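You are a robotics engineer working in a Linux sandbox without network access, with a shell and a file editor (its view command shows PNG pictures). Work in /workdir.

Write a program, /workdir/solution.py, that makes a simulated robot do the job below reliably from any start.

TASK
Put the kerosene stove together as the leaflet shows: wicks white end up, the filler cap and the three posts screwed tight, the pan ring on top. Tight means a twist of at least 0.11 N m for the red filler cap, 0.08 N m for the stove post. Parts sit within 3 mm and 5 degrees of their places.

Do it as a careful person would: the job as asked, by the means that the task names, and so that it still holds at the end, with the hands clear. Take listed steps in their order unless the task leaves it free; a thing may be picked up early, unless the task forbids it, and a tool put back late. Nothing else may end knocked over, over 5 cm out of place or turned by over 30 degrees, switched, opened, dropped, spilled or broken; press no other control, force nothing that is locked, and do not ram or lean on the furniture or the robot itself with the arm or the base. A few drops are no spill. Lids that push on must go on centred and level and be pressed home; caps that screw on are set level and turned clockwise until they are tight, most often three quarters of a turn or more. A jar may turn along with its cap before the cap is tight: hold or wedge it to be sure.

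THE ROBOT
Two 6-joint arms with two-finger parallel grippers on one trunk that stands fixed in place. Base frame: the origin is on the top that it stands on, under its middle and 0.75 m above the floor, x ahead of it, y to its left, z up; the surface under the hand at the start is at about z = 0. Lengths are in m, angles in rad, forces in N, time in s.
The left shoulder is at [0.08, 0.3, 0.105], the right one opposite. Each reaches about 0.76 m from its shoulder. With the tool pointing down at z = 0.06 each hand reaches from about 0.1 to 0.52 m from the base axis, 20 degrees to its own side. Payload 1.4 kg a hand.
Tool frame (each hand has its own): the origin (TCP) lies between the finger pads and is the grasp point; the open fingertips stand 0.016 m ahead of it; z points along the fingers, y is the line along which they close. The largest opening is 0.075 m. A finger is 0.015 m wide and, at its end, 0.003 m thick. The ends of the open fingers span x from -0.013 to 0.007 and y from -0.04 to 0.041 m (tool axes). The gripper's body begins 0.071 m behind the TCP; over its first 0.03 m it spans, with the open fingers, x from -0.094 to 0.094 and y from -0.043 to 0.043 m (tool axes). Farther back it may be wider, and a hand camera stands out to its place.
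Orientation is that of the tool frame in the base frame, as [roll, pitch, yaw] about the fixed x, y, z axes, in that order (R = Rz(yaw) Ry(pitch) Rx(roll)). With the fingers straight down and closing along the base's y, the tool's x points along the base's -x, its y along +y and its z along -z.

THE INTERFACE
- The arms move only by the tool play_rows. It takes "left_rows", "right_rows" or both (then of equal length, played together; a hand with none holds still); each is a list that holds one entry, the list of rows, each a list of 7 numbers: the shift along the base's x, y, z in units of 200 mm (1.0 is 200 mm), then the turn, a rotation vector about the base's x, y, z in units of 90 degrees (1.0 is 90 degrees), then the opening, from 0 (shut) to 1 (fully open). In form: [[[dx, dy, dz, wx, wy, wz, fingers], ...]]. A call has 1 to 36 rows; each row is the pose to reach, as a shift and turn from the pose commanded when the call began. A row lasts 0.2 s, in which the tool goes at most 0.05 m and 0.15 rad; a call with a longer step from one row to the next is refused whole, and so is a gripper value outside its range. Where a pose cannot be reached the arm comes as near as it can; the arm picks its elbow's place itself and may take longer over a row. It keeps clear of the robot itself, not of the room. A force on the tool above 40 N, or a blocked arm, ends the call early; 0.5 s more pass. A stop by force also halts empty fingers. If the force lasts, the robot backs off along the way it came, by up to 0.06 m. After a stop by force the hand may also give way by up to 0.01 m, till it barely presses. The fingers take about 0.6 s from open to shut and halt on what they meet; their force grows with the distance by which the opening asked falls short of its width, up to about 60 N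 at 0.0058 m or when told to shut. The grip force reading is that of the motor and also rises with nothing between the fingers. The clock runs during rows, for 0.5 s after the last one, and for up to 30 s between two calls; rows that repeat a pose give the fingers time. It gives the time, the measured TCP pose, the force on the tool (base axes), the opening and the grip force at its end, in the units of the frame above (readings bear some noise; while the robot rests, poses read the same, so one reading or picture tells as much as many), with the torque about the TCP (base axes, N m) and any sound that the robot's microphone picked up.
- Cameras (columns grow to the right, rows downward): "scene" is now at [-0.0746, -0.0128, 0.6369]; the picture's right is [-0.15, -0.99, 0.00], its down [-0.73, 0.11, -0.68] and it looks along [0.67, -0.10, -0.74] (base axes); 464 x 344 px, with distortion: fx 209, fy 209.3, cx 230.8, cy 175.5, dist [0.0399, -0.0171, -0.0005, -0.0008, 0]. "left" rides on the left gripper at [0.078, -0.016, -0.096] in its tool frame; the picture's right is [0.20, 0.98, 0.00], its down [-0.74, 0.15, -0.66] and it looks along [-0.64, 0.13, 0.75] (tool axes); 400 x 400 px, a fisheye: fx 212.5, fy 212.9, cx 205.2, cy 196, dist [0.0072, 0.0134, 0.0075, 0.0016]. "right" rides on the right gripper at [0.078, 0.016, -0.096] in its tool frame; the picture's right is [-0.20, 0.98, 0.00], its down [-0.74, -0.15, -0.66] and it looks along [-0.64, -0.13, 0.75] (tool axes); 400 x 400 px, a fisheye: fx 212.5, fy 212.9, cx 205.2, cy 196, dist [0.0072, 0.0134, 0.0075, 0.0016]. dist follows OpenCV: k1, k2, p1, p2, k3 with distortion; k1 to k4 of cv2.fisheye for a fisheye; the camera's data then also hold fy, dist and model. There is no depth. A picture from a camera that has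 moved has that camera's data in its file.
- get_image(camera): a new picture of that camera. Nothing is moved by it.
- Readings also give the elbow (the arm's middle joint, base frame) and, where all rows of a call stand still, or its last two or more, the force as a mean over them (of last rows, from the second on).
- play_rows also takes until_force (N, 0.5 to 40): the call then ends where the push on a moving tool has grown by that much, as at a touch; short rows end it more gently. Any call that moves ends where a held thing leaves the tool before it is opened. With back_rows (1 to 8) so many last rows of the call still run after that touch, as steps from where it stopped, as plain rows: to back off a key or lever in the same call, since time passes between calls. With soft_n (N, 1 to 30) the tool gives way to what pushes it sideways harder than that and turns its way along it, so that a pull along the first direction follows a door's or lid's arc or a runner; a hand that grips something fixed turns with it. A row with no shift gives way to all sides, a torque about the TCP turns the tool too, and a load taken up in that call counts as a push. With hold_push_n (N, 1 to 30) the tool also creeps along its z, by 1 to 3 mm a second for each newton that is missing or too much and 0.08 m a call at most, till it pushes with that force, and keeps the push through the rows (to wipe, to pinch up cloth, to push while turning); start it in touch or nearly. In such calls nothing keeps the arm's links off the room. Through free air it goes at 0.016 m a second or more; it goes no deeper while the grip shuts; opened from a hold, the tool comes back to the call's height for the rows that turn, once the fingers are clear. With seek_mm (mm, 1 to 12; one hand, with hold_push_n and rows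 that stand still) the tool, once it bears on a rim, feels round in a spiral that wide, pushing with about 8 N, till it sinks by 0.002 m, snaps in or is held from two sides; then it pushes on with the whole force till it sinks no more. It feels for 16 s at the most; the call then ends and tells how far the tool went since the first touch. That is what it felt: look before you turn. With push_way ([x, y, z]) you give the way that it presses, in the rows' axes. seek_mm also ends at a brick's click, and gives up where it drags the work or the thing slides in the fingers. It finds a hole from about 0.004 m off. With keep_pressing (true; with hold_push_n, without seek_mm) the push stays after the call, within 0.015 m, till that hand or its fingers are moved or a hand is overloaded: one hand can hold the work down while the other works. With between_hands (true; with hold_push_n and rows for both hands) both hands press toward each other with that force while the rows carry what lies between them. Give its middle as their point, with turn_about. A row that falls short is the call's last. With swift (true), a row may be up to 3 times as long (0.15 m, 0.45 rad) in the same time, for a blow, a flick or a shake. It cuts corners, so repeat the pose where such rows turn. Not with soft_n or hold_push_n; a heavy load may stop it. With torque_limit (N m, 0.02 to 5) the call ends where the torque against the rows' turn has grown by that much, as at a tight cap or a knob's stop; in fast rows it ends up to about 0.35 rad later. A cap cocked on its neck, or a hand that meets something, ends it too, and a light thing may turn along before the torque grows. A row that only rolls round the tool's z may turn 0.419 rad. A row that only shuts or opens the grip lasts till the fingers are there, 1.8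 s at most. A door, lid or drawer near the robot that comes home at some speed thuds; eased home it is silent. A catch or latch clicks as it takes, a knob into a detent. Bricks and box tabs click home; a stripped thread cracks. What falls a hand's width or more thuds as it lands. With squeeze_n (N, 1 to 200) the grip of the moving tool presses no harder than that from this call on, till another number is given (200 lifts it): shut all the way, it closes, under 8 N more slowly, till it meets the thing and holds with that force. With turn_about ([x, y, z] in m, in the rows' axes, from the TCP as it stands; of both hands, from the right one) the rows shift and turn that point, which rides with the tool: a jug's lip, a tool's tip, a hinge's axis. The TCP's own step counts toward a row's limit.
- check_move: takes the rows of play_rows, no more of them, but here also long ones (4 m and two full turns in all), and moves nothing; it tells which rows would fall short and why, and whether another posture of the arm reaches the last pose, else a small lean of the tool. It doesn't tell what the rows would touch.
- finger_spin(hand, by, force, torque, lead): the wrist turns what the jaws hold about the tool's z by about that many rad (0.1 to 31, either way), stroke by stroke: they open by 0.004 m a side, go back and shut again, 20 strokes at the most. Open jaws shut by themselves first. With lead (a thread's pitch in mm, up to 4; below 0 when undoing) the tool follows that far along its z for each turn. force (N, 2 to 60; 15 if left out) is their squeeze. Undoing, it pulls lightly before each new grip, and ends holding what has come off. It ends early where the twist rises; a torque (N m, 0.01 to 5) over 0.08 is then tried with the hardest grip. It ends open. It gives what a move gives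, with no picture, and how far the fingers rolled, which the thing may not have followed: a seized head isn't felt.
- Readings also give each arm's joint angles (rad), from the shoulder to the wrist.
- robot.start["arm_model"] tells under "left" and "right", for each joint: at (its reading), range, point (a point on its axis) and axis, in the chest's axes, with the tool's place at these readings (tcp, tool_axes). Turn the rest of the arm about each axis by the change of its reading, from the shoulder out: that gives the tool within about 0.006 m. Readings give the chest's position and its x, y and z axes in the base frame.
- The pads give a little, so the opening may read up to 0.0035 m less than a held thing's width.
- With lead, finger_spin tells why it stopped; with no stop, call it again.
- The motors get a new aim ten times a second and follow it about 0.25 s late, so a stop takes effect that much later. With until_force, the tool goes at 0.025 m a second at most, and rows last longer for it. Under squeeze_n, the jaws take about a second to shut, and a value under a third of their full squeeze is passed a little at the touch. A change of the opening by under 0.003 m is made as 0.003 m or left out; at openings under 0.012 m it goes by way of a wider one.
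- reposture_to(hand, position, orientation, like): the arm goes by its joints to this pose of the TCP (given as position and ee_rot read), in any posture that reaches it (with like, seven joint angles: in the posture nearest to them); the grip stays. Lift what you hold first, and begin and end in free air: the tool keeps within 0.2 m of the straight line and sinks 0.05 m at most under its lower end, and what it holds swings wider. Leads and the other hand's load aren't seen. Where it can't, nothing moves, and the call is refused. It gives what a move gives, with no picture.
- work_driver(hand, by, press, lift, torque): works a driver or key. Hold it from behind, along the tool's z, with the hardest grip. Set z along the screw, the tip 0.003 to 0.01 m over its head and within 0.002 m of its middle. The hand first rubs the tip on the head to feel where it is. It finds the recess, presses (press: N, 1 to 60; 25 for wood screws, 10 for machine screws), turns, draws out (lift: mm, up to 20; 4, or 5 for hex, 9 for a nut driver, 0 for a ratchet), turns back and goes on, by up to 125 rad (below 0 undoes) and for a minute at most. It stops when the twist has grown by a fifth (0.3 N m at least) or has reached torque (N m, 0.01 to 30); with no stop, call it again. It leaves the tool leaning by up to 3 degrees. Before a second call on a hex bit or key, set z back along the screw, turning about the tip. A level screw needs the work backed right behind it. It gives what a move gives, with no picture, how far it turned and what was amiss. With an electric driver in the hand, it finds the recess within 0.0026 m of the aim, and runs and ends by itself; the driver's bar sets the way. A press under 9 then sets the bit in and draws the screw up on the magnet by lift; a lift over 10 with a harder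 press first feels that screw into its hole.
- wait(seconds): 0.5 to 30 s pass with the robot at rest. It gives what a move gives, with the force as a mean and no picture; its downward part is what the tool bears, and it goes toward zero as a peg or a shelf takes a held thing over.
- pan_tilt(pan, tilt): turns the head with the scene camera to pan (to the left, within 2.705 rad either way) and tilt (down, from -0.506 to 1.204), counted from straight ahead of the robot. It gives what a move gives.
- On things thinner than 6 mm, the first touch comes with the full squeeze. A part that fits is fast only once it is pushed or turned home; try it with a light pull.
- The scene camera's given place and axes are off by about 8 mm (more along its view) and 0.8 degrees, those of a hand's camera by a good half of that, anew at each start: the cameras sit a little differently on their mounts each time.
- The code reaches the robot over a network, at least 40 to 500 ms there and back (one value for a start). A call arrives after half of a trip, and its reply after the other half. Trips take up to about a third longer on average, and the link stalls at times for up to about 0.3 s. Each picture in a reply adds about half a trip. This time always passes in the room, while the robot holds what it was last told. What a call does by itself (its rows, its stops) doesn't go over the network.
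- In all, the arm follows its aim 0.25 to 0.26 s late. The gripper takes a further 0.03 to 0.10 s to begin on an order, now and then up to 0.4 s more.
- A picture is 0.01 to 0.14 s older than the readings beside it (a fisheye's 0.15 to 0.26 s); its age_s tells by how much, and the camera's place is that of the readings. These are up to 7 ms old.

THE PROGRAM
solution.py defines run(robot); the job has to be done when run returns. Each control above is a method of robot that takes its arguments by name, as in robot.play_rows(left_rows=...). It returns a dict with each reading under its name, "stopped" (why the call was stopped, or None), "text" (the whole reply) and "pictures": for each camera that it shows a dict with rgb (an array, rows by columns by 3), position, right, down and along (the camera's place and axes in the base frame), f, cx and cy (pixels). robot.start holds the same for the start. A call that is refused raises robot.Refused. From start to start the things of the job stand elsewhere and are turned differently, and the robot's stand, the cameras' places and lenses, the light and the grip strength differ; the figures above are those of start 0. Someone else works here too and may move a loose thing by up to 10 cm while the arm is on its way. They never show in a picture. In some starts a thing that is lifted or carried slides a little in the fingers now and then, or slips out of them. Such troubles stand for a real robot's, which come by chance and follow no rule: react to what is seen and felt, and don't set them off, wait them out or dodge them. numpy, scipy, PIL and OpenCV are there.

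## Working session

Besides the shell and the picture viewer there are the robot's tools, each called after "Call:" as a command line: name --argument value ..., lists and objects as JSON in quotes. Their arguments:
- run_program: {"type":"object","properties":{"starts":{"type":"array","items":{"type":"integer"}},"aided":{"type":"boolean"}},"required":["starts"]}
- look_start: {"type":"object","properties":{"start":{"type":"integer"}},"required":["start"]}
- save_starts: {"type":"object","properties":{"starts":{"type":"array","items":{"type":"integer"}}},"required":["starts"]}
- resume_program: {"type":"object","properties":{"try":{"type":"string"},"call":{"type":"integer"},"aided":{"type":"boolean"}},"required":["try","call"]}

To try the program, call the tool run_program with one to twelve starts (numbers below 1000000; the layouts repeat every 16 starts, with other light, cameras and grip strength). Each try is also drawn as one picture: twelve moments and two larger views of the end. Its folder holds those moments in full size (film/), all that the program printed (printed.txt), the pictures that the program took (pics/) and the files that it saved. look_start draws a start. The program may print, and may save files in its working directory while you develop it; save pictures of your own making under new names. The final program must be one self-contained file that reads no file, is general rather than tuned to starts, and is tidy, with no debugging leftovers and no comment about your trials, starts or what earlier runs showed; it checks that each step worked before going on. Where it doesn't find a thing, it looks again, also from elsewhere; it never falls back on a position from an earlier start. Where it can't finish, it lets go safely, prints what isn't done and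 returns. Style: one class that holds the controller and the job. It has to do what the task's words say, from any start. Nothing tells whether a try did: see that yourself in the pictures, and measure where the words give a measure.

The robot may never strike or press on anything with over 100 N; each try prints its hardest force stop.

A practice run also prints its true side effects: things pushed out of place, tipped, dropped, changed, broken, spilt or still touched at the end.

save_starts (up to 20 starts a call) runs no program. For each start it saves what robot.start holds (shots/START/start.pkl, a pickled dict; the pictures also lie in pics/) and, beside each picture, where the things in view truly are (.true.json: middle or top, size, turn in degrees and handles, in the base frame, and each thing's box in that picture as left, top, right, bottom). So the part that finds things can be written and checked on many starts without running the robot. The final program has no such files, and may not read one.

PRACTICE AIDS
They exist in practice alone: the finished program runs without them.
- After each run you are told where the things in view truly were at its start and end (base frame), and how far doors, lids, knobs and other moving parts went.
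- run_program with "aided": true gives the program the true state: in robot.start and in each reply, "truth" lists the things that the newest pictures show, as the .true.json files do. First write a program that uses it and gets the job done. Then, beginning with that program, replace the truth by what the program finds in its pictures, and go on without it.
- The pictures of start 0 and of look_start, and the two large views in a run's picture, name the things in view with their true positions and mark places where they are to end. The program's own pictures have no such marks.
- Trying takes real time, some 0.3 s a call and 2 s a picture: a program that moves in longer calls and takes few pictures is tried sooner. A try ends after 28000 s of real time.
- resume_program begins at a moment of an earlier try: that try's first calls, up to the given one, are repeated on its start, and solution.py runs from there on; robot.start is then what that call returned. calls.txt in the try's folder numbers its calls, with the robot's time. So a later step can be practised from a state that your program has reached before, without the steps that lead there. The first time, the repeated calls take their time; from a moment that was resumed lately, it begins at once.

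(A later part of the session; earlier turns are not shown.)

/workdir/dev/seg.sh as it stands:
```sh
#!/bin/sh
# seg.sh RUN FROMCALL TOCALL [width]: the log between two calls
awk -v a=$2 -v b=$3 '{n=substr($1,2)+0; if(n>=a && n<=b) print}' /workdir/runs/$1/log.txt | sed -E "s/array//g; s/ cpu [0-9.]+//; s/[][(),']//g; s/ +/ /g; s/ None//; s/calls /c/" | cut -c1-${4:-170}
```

View /workdir/tmp/a.png

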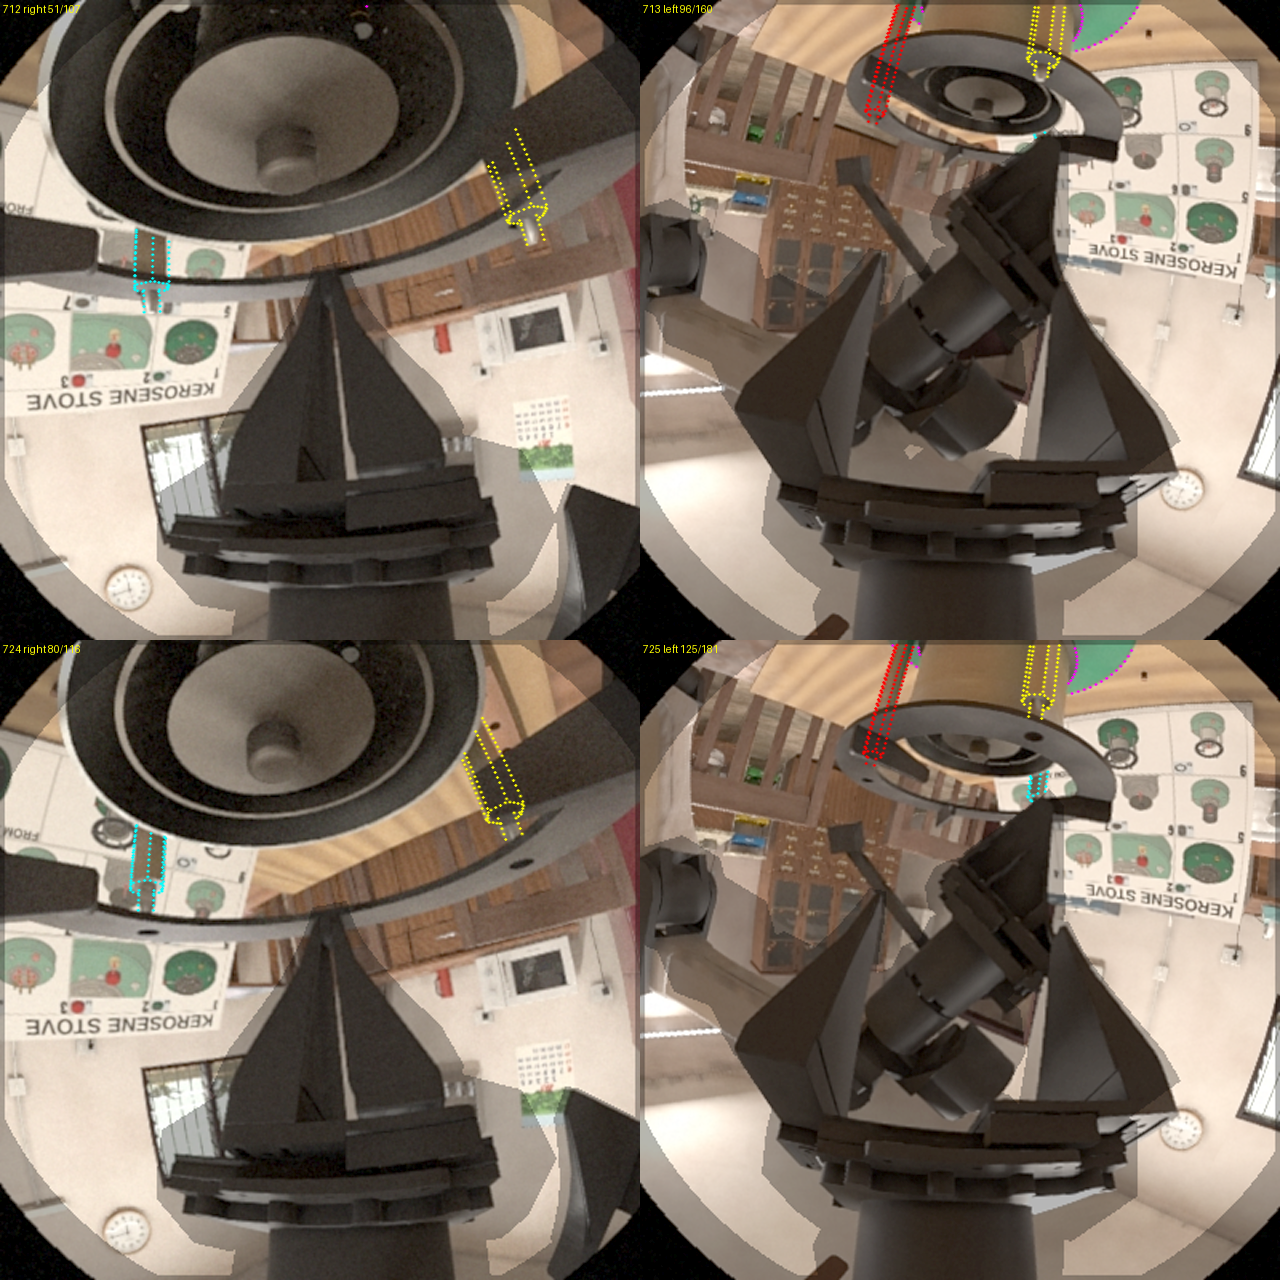

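```bash
cd /workdir && dev/seg.sh 013_start21 676 697 200; echo; dev/seg.sh 013_start19 352 433 200 | grep -v "glide\|travel"; grep -h "heard" runs/013*/log.txt
```

```text
685 settle c10 0.6 -0.4 0.7 1.8 3.9 0.3
687 find_held c2 reg UNSURE65/104 118/135 140 179 128 258 at -0. -1.6 221.1 2.6 3.5 0.4 pinch 26.3 50.8 17.2 TRUE -2. 0. 212 tilt 4 
697 settle c10 0.5 -1. 2.3 3. 4.8 0.1

354 find_held c2 reg 204/218 232/255 212/242 60 69 36 40 at 1.4 -0.9 193.5 -0.4 0.7 49.6 pinch -0.1 0.1 23.5 TRUE 1. -1. 194 tilt 1 
356 settle c2 0.4 0.4 0.5 -0.9 2. -2. 
358 find_held c2 reg 235/265 213/242 56 69 33 41 at -0.8 -0.8 193.8 0.5 1. 48.2 pinch -0.3 0.2 23.5 TRUE -1. -1. 194 tilt 1 
360 settle c2 0.3 0.2 0.3 -1.2 1.6 -1.1
364 find_held c2 reg 237/265 213/237 59 69 37 37 at 1.3 -0.9 177.1 -0.1 -0.3 49.6 pinch -0.1 0.2 23.4 TRUE 1. -1. 178 tilt 0 
364 put c17 t 739.3
365 set_fingers c1 right gap 0.0238 0.1
366 lift c1 right 0.04 z 0.255
368 SEAT spreader reg 204/236 180/194 cert 0.70 1.5 -0.8 -1.1 -0.1 -0. 0. TRUE 1. -1. 178 tilt 0 yaw 30.0 tank 0.32 0. -90.0 mine 325.1 5.9 -1.8 t 744.4 
368 checkpoint step10
368 === PICK post left score 0.99 pitch 35 az -58 -40 sweep 60 166.3 83.8 -0. t 744.4
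371 settle c0 0.9 0. -3.7 0.2 0.5 -0.3
372 set_fingers c1 left gap 0.0144 31.1
372 picked cert 0.74 166.3 82.7 -0.9 0.1 -0. -56. gap 0.0144 TRUE 167. 80. 0 tilt 0 
373 lift c1 left 0.045 z 0.178
381 find_held c2 reg UNSURE55/65 212/298 UNSURE56/65 196/285 124 134 131 142 at 88.8 0.6 81.2 0.4 2. -40. pinch -2.2 0.2 118.9 TRUE 91. -2. 81 tilt 2 
382 settle c1 0.5 -0. -0.2 1.5 1.9 -0.1
384 find_held c2 reg UNSURE53/65 201/286 146 155 126 141 at 90.3 0.2 81.5 0.5 1.8 -40. pinch -1.9 0.2 118.8 TRUE 92. -3. 82 tilt 2 
384 settle c0 0.2 0.3 -0. 1.6 2. -0. 
388 find_held c2 reg UNSURE56/65 202/279 110 120 125 141 at 90.3 -0.7 75.6 -0.4 -0.8 -40.1 pinch -1.5 0.3 118.6 TRUE 89. -1. 76 tilt 1 
391 find_held c2 reg UNSURE60/68 215/298 133 141 104 113 at 89.4 0.4 88.3 -0.1 -0. -40. pinch -1.8 0.2 118.2 TRUE 89. -1. 88 tilt 0 
394 settle c3 -0.4 0.6 1.2 0.6 1.1 0.1
398 find_held c2 reg UNSURE58/66 196/281 107 119 105 114 at 89.2 -0.3 76.2 -0.4 -0.6 -40.1 pinch -1.3 0.3 118.1 TRUE 89. -1. 76 tilt 1 
401 find_held c2 reg UNSURE59/68 207/299 123 133 104 112 at 89.4 -0.8 88.2 -0.2 0.1 -40.1 pinch -1.8 0.3 118.1 TRUE 90. -2. 88 tilt 0 
401 settle c0 -0.3 0.1 0.8 0.8 1.2 -0.1
405 find_held c2 reg UNSURE58/66 193/279 101 118 105 113 at 89.7 -0.9 76. -0.5 -0.8 -40.2 pinch -1.3 0.3 118.2 TRUE 89. -1. 76 tilt 1 
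408 find_held c2 reg UNSURE59/68 211/300 128 139 102 112 at 90.5 -0.7 86.3 -0.1 0.1 -40.1 pinch -1.4 0.3 118.1 TRUE 90. -3. 86 tilt 0 
408 settle c0 -0.4 -0.5 0. 0.7 1. -0.1
412 find_held c2 reg UNSURE55/63 195/282 108 121 103 114 at 90.4 -1.2 76.2 -0.4 -0.5 -40.2 pinch -1.2 0.3 118. TRUE 90. -2. 76 tilt 1 
412 PRINT the post wont go on
413 lift c1 left 0.029 z 0.236
417 find_stove c4 325.3 6.6 9. 0. -0. -0.9 reg 163/199 134/154
425 find_held c2 reg UNSURE56/66 206/292 UNSURE54/68 204/288 118 136 130 137 at 89.1 1.1 82.3 0.1 0.9 -39.7 pinch -2.2 0.2 118.4 TRUE 90. 2. 82 tilt 1 
427 settle c2 0.1 -0.1 0.6 0.5 1.3 0.7
431 find_held c2 reg UNSURE56/66 189/270 91 111 129 139 at 89.8 -0.3 68. -0.1 0.1 -39.8 pinch -0.3 0.6 119.5 TRUE 90. 0. 69 tilt 0 
431 put c14 t 852.0
433 stroke c1 True 30 gap 0.0144 0.7 -0.1 -0.9 -0.1 -0.3 t 860.5
[139]   !! play_rows {'heard': 'thud'}
[687]   !! play_rows {'heard': 'thud'}
```

```bash
cd /workdir && dev/seg.sh 013_start21 650 676 200; for s in 17 19 27 28; do n=$(grep "PICK ring" runs/013_start$s/log.txt | head -1 | sed -E 's/^\[([0-9]+)\].*/\1/'); echo "-- $s"; dev/seg.sh 013_start$s $n $((n+45)) 170 | grep -v "travel\|lift\|set_f"; done
```

```text
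650 travel c1 right -3.2 -0.8 0.6 t 1568.0
652 glide c1 right True -2.7 1.8 1.8 0.1 0.5 1.2
654 settle c2 -1.4 0.8 3.3 -1.5 -1.7 4.6
655 set_fingers c1 right gap 0.0035 57.9
655 picked cert 0.69 118.4 -275.8 -0. 0. -0. 0.6 gap 0.0035 TRUE 121. -276. 0 tilt 0 
656 lift c1 right 0.045 z 0.062
657 travel c1 left -0.6 -0. 7.2 t 1582.2
659 travel c1 right -0.3 -1.1 -3.2 t 1587.7
661 glide c1 right True 3. -1. -7.2 -0.8 0.7 0.1
663 find_held c2 reg 90/115 UNSURE54/99 114/123 136 177 119 255 at 4.2 -1.4 220.3 -0.2 0.1 0.1 pinch 28. 50.7 17.1 TRUE 5. -1. 218 tilt 1 
673 settle c10 0.4 -0.4 -0.4 0.4 2.3 0.2
675 find_held c2 reg UNSURE78/103 114/127 137 177 144 255 at 0.6 -1.9 220.1 1.1 2.1 0.3 pinch 26.7 50.9 17.2 TRUE -1. 0. 215 tilt 2 
-- 17
599 SEAT shield reg UNSURE158/448 338/549 cert 0.65 0.9 -2.6 0. 0.3 0.3 -0. TRUE 0. 0. 100 tilt 0 yaw -55.0 tank 0.317 0. -94.0 mine 323. -4.7 -3.6 t 1395.5 
599 checkpoint step14
599 === PICK ring right score 1.80 pitch 40 az 60 60 sweep 0 140. -265.2 -0. t 1395.5
602 glide c1 right True 2.6 0.2 4.7 -0.1 -0.5 0.2
604 settle c2 -1. -0.1 -0.4 -0.2 0.9 0.6
605 picked cert 0.68 139.2 -265.2 0.5 0. 0. 3.9 gap 0.0036 TRUE 123. -275. 0 tilt 0 
611 glide c1 right True -0.2 1.8 -4.6 -0.4 0.7 0.2
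613 find_held c2 reg 89/119 UNSURE63/111 146/162 129 163 139 252 at 0.7 1.1 222.5 0.2 0.6 0.1 pinch 27.5 50.3 13.4 TRUE 1. 2. 219 tilt 1 
617 settle c4 -0.2 -0.1 -0.5 -0.5 1.1 -0. 
619 find_held c2 reg UNSURE71/108 143/160 129 163 144 252 at -1.3 -2.3 222. 0.3 0.5 -0.2 pinch 26.9 50.7 13.3 TRUE -1. -2. 219 tilt 1 
621 settle c2 -0.2 0.3 1.2 0. 1.1 0.1
623 glide c1 right True 0. -0.1 2.8 0.7 -0.1 -0. 
625 find_held c2 reg UNSURE23/48 104/110 106 156 118 239 at 0.4 0.5 202.6 0.7 -0.2 -0.1 pinch 26.5 50.3 13.5 TRUE 0. 1. 202 tilt 0 
625 put c19 t 1442.8
629 SEAT ring reg 136/218 UNSURE77/121 cert 0.60 0.9 2.2 -3. 0.2 -0.5 -0. TRUE 0. 1. 202 tilt 0 yaw -94.0 tank 0.317 0. -94.0 mine 322.9 -5.6 -4. t 1448.8 
629 PRINT The stove is assembled.
631 PRINT c631 pics 187 real 3271 MB 322
-- 19
674 SEAT shield reg 180/303 397/628 cert 0.66 -0.1 1. 1.6 0.8 0.6 0. TRUE 0. 1. 100 tilt 0 yaw -48.0 tank 0.319 -0.001 -90.0 mine 325.7 5.4 -0.4 t 1665.9 
674 checkpoint step14
674 === PICK ring right score 1.76 pitch 40 az 59 60 sweep 0 117.6 -272.8 -0. t 1665.9
677 glide c1 right True 1.3 2.1 0.5 0.1 0.3 0.9
678 settle c1 -1.6 1. -0.5 -0.6 1. 1.1
679 picked cert 0.70 116.9 -273.5 0.7 0. -0. -0.3 gap 0.0036 TRUE 120. -274. 0 tilt 0 
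685 glide c1 right True 0.1 0.8 -8.2 -0.6 0.9 0.5
687 find_held c2 reg 91/119 84/111 100/114 121 169 158 250 at 2.4 -0.3 219.4 -0.3 0.3 0.1 pinch 28.4 50.2 14. TRUE 3. 1. 215 tilt 1 
695 settle c8 -0.7 0.2 1.2 0. 1.1 0.3
697 find_held c2 reg 85/113 105/124 124 170 156 253 at -1.4 -1. 222.1 0.5 0.7 0.2 pinch 28. 49.9 14.2 TRUE -1. 0. 219 tilt 1 
702 settle c5 -0.1 0. 1.7 0.2 1.1 0.1
704 glide c1 right True 0.5 0. 4. 0.6 -0.2 -0. 
706 PRINT the stove isnt where it was
711 find_stove c4 324.4 6.5 9. -0. 0. -0.6 reg UNSURE26/58 UNSURE63/75 190/234 UNSURE73/201
716 glide c1 right True 0.8 2. -5.5 -0.2 0.8 0. 
718 find_held c2 reg 109/125 92/119 155/181 121 170 150 251 at 0.4 1.4 222.9 -0.3 0.4 -0.4 pinch 28.4 49.9 14.2 TRUE 1. 2. 218 tilt 1 
-- 27
588 SEAT shield reg 161/302 438/666 cert 0.65 1.4 0.9 0.7 0.5 0.3 0. TRUE 0. 0. 100 tilt 0 yaw -37.0 tank 0.276 0.006 -90.0 mine 274. 5.5 0.5 t 1654.0 
588 checkpoint step14
588 === PICK ring right score 1.80 pitch 40 az 60 60 sweep 0 112.7 -278.2 -0. t 1654.0
592 glide c1 right True -0.7 0.2 -0.8 -0.3 0.2 0.2
592 settle c0 -0.8 0.1 1.2 -0.3 0.2 0.2
593 picked cert 0.68 111.1 -281. -0.2 0. -0. -0.3 gap 0.0036 TRUE 114. -281. 0 tilt 0 
600 glide c1 right True -0. -1.9 -6.5 -1.5 0.8 0.1
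602 find_held c2 reg UNSURE70/115 134/205 UNSURE59/101 123/194 125 167 111 267 at 1.2 -3.7 220.7 -0.9 0.3 0.2 pinch 27.7 51.2 15.3 TRUE 1. -2. 216 tilt 2 
611 settle c9 -0.1 -0.2 2. -0.8 1.5 0. 
613 find_held c2 reg UNSURE64/106 131/207 127 169 112 273 at -1.4 0.3 222.1 -0.3 0.6 -0.1 pinch 27.8 49.3 15.8 TRUE -2. 0. 219 tilt 1 
620 settle c7 -0.1 0.1 0.3 -1.5 0.6 0.1
622 glide c1 right True -0. -0.4 2.3 0.1 -0.4 -0. 
624 find_held c2 reg UNSURE24/52 111/155 121 161 111 254 at -0.7 -0.2 202.5 0.3 -0.3 0.3 pinch 28.9 49.1 15.8 TRUE 0. -1. 202 tilt 0 
624 put c30 t 1719.6
628 SEAT ring reg 127/240 UNSURE53/114 cert 0.57 -0.9 -1. -0.7 -0.3 0.2 -0. TRUE 0. -1. 202 tilt 0 yaw -90.0 tank 0.276 0.006 -90.0 mine 275.3 7.4 -0.3 t 1727.0 
628 PRINT The stove is assembled.
630 PRINT c630 pics 189 real 3660 MB 322
-- 28
640 SEAT shield reg 206/342 310/445 cert 0.57 0.2 1.4 1.7 0.4 0.4 0. TRUE 0. 1. 100 tilt 0 yaw -49.0 tank 0.321 0.053 -90.0 mine 328.3 61. -0.2 t 1497.7 
640 checkpoint step14
640 === PICK ring right score 1.17 pitch 46 az 59 60 sweep 0 116.3 -278.7 -0. t 1497.7
643 glide c1 right True 0.9 2.2 3. 0.2 -1. 1.3
645 settle c2 1.1 0.9 -2. -1.2 -1.7 3.4
646 picked cert 0.66 116.9 -280.7 0.4 0. -0.1 -0.5 gap 0.0036 TRUE 120. -278. 0 tilt 0 
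652 glide c1 right True 1.7 -0.9 -9. -0.8 0.7 0.6
654 find_held c2 reg 91/109 UNSURE80/96 92/103 103 181 144 253 at 5.8 -0. 216.5 -2. 1.4 0.3 pinch 25.6 50.2 15.7 TRUE 6. 1. 214 tilt 1 
655 glide c1 right True 3.3 0.5 -2.9 -0.3 0.1 0.6
665 settle c10 -1.2 -0. -2.5 0.4 1.9 0.4
667 find_held c2 reg UNSURE71/91 88/98 97 181 170 256 at -1.9 -0.9 218. 1. 1.6 0.3 pinch 25.1 49.9 15.8 TRUE -4. 0. 214 tilt 2 
677 settle c10 -0.1 -0.3 -4. 0.3 1.9 0.2
679 glide c1 right True 0.4 -0.3 3.8 0.6 -0.3 0.2
681 PRINT the stove isnt where it was
```

```bash
cd /workdir && python3 - <<'EOF'
import glob,re,collections
D=collections.defaultdict(list); S=collections.defaultdict(list)
for f in glob.glob('runs/01[23]*/log.txt'):
    k=None
    for l in open(f):
        if '=== PICK' in l: k=l.split()[3]
        m=re.search(r'picked cert ([-\d.]+)',l)
        if m: D[k].append(float(m[1]))
        m=re.search(r'SEAT (\w+).*cert ([-\d.]+)',l)
        if m: S[m[1]].append(float(m[2]))
for k in D:
    if k!='wick': print(k,len(D[k]),sorted(D[k])[:7],'| seat',sorted(S[k])[:6])
EOF
cat dev/t_fake.py dev/fake.py
```

```text
cap 24 [0.0, 0.18, 0.65, 0.68, 0.68, 0.69, 0.69] | seat [0.74, 0.74, 0.74, 0.74, 0.75, 0.75]
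narrow 11 [0.31, 0.67, 0.67, 0.69, 0.69, 0.7, 0.71] | seat [0.56, 0.57, 0.6, 0.6, 0.6, 0.61]
wide 12 [0.59, 0.6, 0.6, 0.61, 0.64, 0.65, 0.65] | seat [0.55, 0.6, 0.61, 0.62, 0.63, 0.66]
spreader 10 [0.62, 0.63, 0.63, 0.64, 0.64, 0.64, 0.65] | seat [0.62, 0.62, 0.64, 0.64, 0.66, 0.66]
post 33 [-0.03, 0.07, 0.14, 0.51, 0.52, 0.56, 0.58] | seat [0.54, 0.55, 0.55, 0.56, 0.58, 0.59]
shield 7 [0.65, 0.65, 0.66, 0.66, 0.67, 0.69, 0.75] | seat [0.57, 0.63, 0.65, 0.65, 0.66, 0.67]
ring 7 [0.66, 0.67, 0.68, 0.68, 0.68, 0.69, 0.7] | seat [0.52, 0.54, 0.57, 0.58, 0.58, 0.6]
import sys,os,pickle
n=int(sys.argv[1]); d=f'/workdir/tmp/f/start{n}'; os.makedirs(d,exist_ok=True); os.chdir(d); os.system('rm -f log.txt *.pkl')
exec(compile(open('/workdir/solution.py').read(),'/workdir/solution.py','exec')); exec(open('/workdir/dev/fake.py').read())
def register(view,*a): view.doubt=spread(.001,.002); view.matched=view.visible=100; return True
def track(body,views,*a):
    for x in [body]+views: x.doubt=spread(.001,.002); x.matched=x.visible=100
def certainty(*a): return .9
StoveBuilder.grips=lambda *a:True
StoveBuilder.survey=lambda b,v:known_layout(b)
F=Fake(pickle.load(open(f'/workdir/shots/{n}/start.pkl','rb'))); run(F); print('rows',F.rows)
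def segd(a,b,c,d):
    s=np.linspace(0,1,9)[:,None]; return cdist(a+s*(b-a),c+s*(d-c)).min()
def parts(arm,q):
    pose,piv,_=chain(arm,q); cam=placed(pose,np.array([[-0.045,0,-0.064],[-0.045,0,-0.17],[0,0,0.],[0,0,-.07]]))
    return dict(fore=(piv[2],piv[3]),wr=(piv[3],piv[4]),hand=(cam[1],cam[0]),fing=(cam[3],cam[2]))
A={h:make_arm(F.start,h) for h in F.pose}; best={}
for i,(c,h,P) in enumerate(F.trail):
    A[h].q=joints_for(A[h],P,A[h].q,as_read=True)[0]
    X,Y=[parts(a,a.q) for a in A.values()]
    for k in X:
        for j in Y:
            d=round(1000*segd(*X[k],*Y[j])); key='-'.join(sorted((k,j)))
            if d<best.get(key,(999,))[0]: best[key]=(d,c)
print(best)
# a kinematic stand-in robot, to catch plain errors before a real try
class Fake:
    class Refused(Exception): pass
    def __init__(s,st): s.start=st; s.o=dict(st); s.pose={h:read_pose(st,h) for h in('left','right')}; s.n=0; s.rows=0; s.trail=[]
    def play_rows(s,**kw):
        s.n+=1; k=3 if kw.get('swift') else 1
        for h in s.pose:
            if h+'_rows' in kw:
                r=np.array(kw[h+'_rows'][0]); P=moved(s.pose[h],r[:,:6]*np.repeat([.2,np.pi/2],3)); d=move_between(np.concatenate([s.pose[h][None],P[:-1]]),P); s.rows+=len(r); s.trail+=[(Spy.count+1,h,p) for p in P[::-2][::-1]]
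                assert len(r)<=36 and np.linalg.norm(d[:,:3],axis=1).max()<.05*k and np.linalg.norm(d[:,3:],axis=1).max()<.15*k,d
                s.pose[h]=P[-1]; s.o[h+'_position']=spot(P[-1]); s.o[h+'_ee_rot']=Rotation.from_matrix(P[-1][:3,:3]).as_euler('xyz'); s.o[h+'_finger_gap']=r[-1,6]*.075
        s.o['stopped']='torque' if kw.get('torque_limit') else None
        return dict(s.o)
    def get_image(s,camera): return {'pictures':s.start['pictures'],'stopped':None}
```

```bash
cd /workdir && for f in runs/01[0-3]*/log.txt runs/00[89]*/log.txt; do grep -n "left the tool\|slipped\|heard" $f | while IFS= read l; do n=${l%%:*}; p=$(head -$n $f | grep "PICK" | tail -1 | cut -c1-40); echo "$(echo $f | cut -d/ -f2) $p || $(echo $l | sed -E 's/^[0-9]+://' | cut -c1-75) || $(sed -n "$((n-1))p" $f | cut -c1-22)"; done; done
```

```text
012_start10 [683] === PICK post right score 1.17 pit || [758] !! play_rows {'stopped': 'stopped in row 8 (right hand): the held thi || [757] PRINT Stopped: t
012_start10 [683] === PICK post right score 1.17 pit || [758] PRINT the post slipped out of the right hand || [758]   !! play_rows {
012_start12 [26] === PICK cap left score -1.00 pitch || [135] !! play_rows {'stopped': 'stopped in row 8 (left hand): the held thin || [134] PRINT the filler
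012_start12 [26] === PICK cap left score -1.00 pitch || [135] PRINT the filler cap slipped out of the left hand; trying again || [135]   !! play_rows {
012_start15 [436] === PICK post right score 0.96 pit || [555] !! play_rows {'stopped': 'stopped in row 7 (right hand): the held thi || [554] glide calls 1 cp
012_start15 [436] === PICK post right score 0.96 pit || [555] PRINT the post slipped out of the right hand; trying again || [555]   !! play_rows {
012_start15 [575] === PICK post right score 0.73 pit || [645] !! play_rows {'stopped': 'stopped in row 13 (right hand): the held th || [644] stroke calls 1 c
012_start15 [575] === PICK post right score 0.73 pit || [645] PRINT the post slipped out of the right hand; trying again || [645]   !! play_rows {
012_start4 [52] === PICK cap right score -1.51 pitc || [151] !! play_rows {'stopped': 'stopped in row 9 (right hand): the held thi || [150] PRINT the filler
012_start4 [52] === PICK cap right score -1.51 pitc || [151] PRINT the filler cap slipped out of the right hand; trying again || [151]   !! play_rows {
012_start7 [443] === PICK post right score 1.16 pit || [519] !! play_rows {'stopped': 'stopped in row 9 (right hand): the held thi || [518] PRINT Stopped: t
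012_start7 [443] === PICK post right score 1.16 pit || [519] PRINT the post slipped out of the right hand || [519]   !! play_rows {
012_start9 [26] === PICK cap left score -1.11 pitch || [115] !! play_rows {'stopped': 'stopped in row 8 (left hand): the held thin || [114] PRINT the filler
012_start9 [26] === PICK cap left score -1.11 pitch || [115] PRINT the filler cap slipped out of the left hand; trying again || [115]   !! play_rows {
013_start19 [93] === PICK wick left score 1.84 pitch || [139] !! play_rows {'heard': 'thud'} || [138] put calls 39 cpu
013_start20 [441] === PICK wick left score 1.64 pitc || [687] !! play_rows {'heard': 'thud'} || [686] set_fingers call
013_start21 [453] === PICK post left score 1.31 pitc || [520] !! play_rows {'stopped': 'stopped in row 11 (left hand): the held thi || [519] stroke calls 1 c
013_start27 [419] === PICK post right score 0.98 pit || [473] !! play_rows {'stopped': 'stopped in row 26 (right hand): the held th || [472] stroke calls 1 c
013_start27 [478] === PICK post right score 1.07 pit || [485] !! play_rows {'stopped': 'stopped in row 19 (right hand): the held th || [484] stroke calls 1 c
013_start27 [533] === PICK shield left score 0.03 pi || [538] !! play_rows {'stopped': 'stopped in row 8 (left hand): the held thin || [537] picked cert 0.65
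013_start27 [533] === PICK shield left score 0.03 pi || [538] PRINT the heat shield slipped out of the left hand || [538]   !! play_rows {
```

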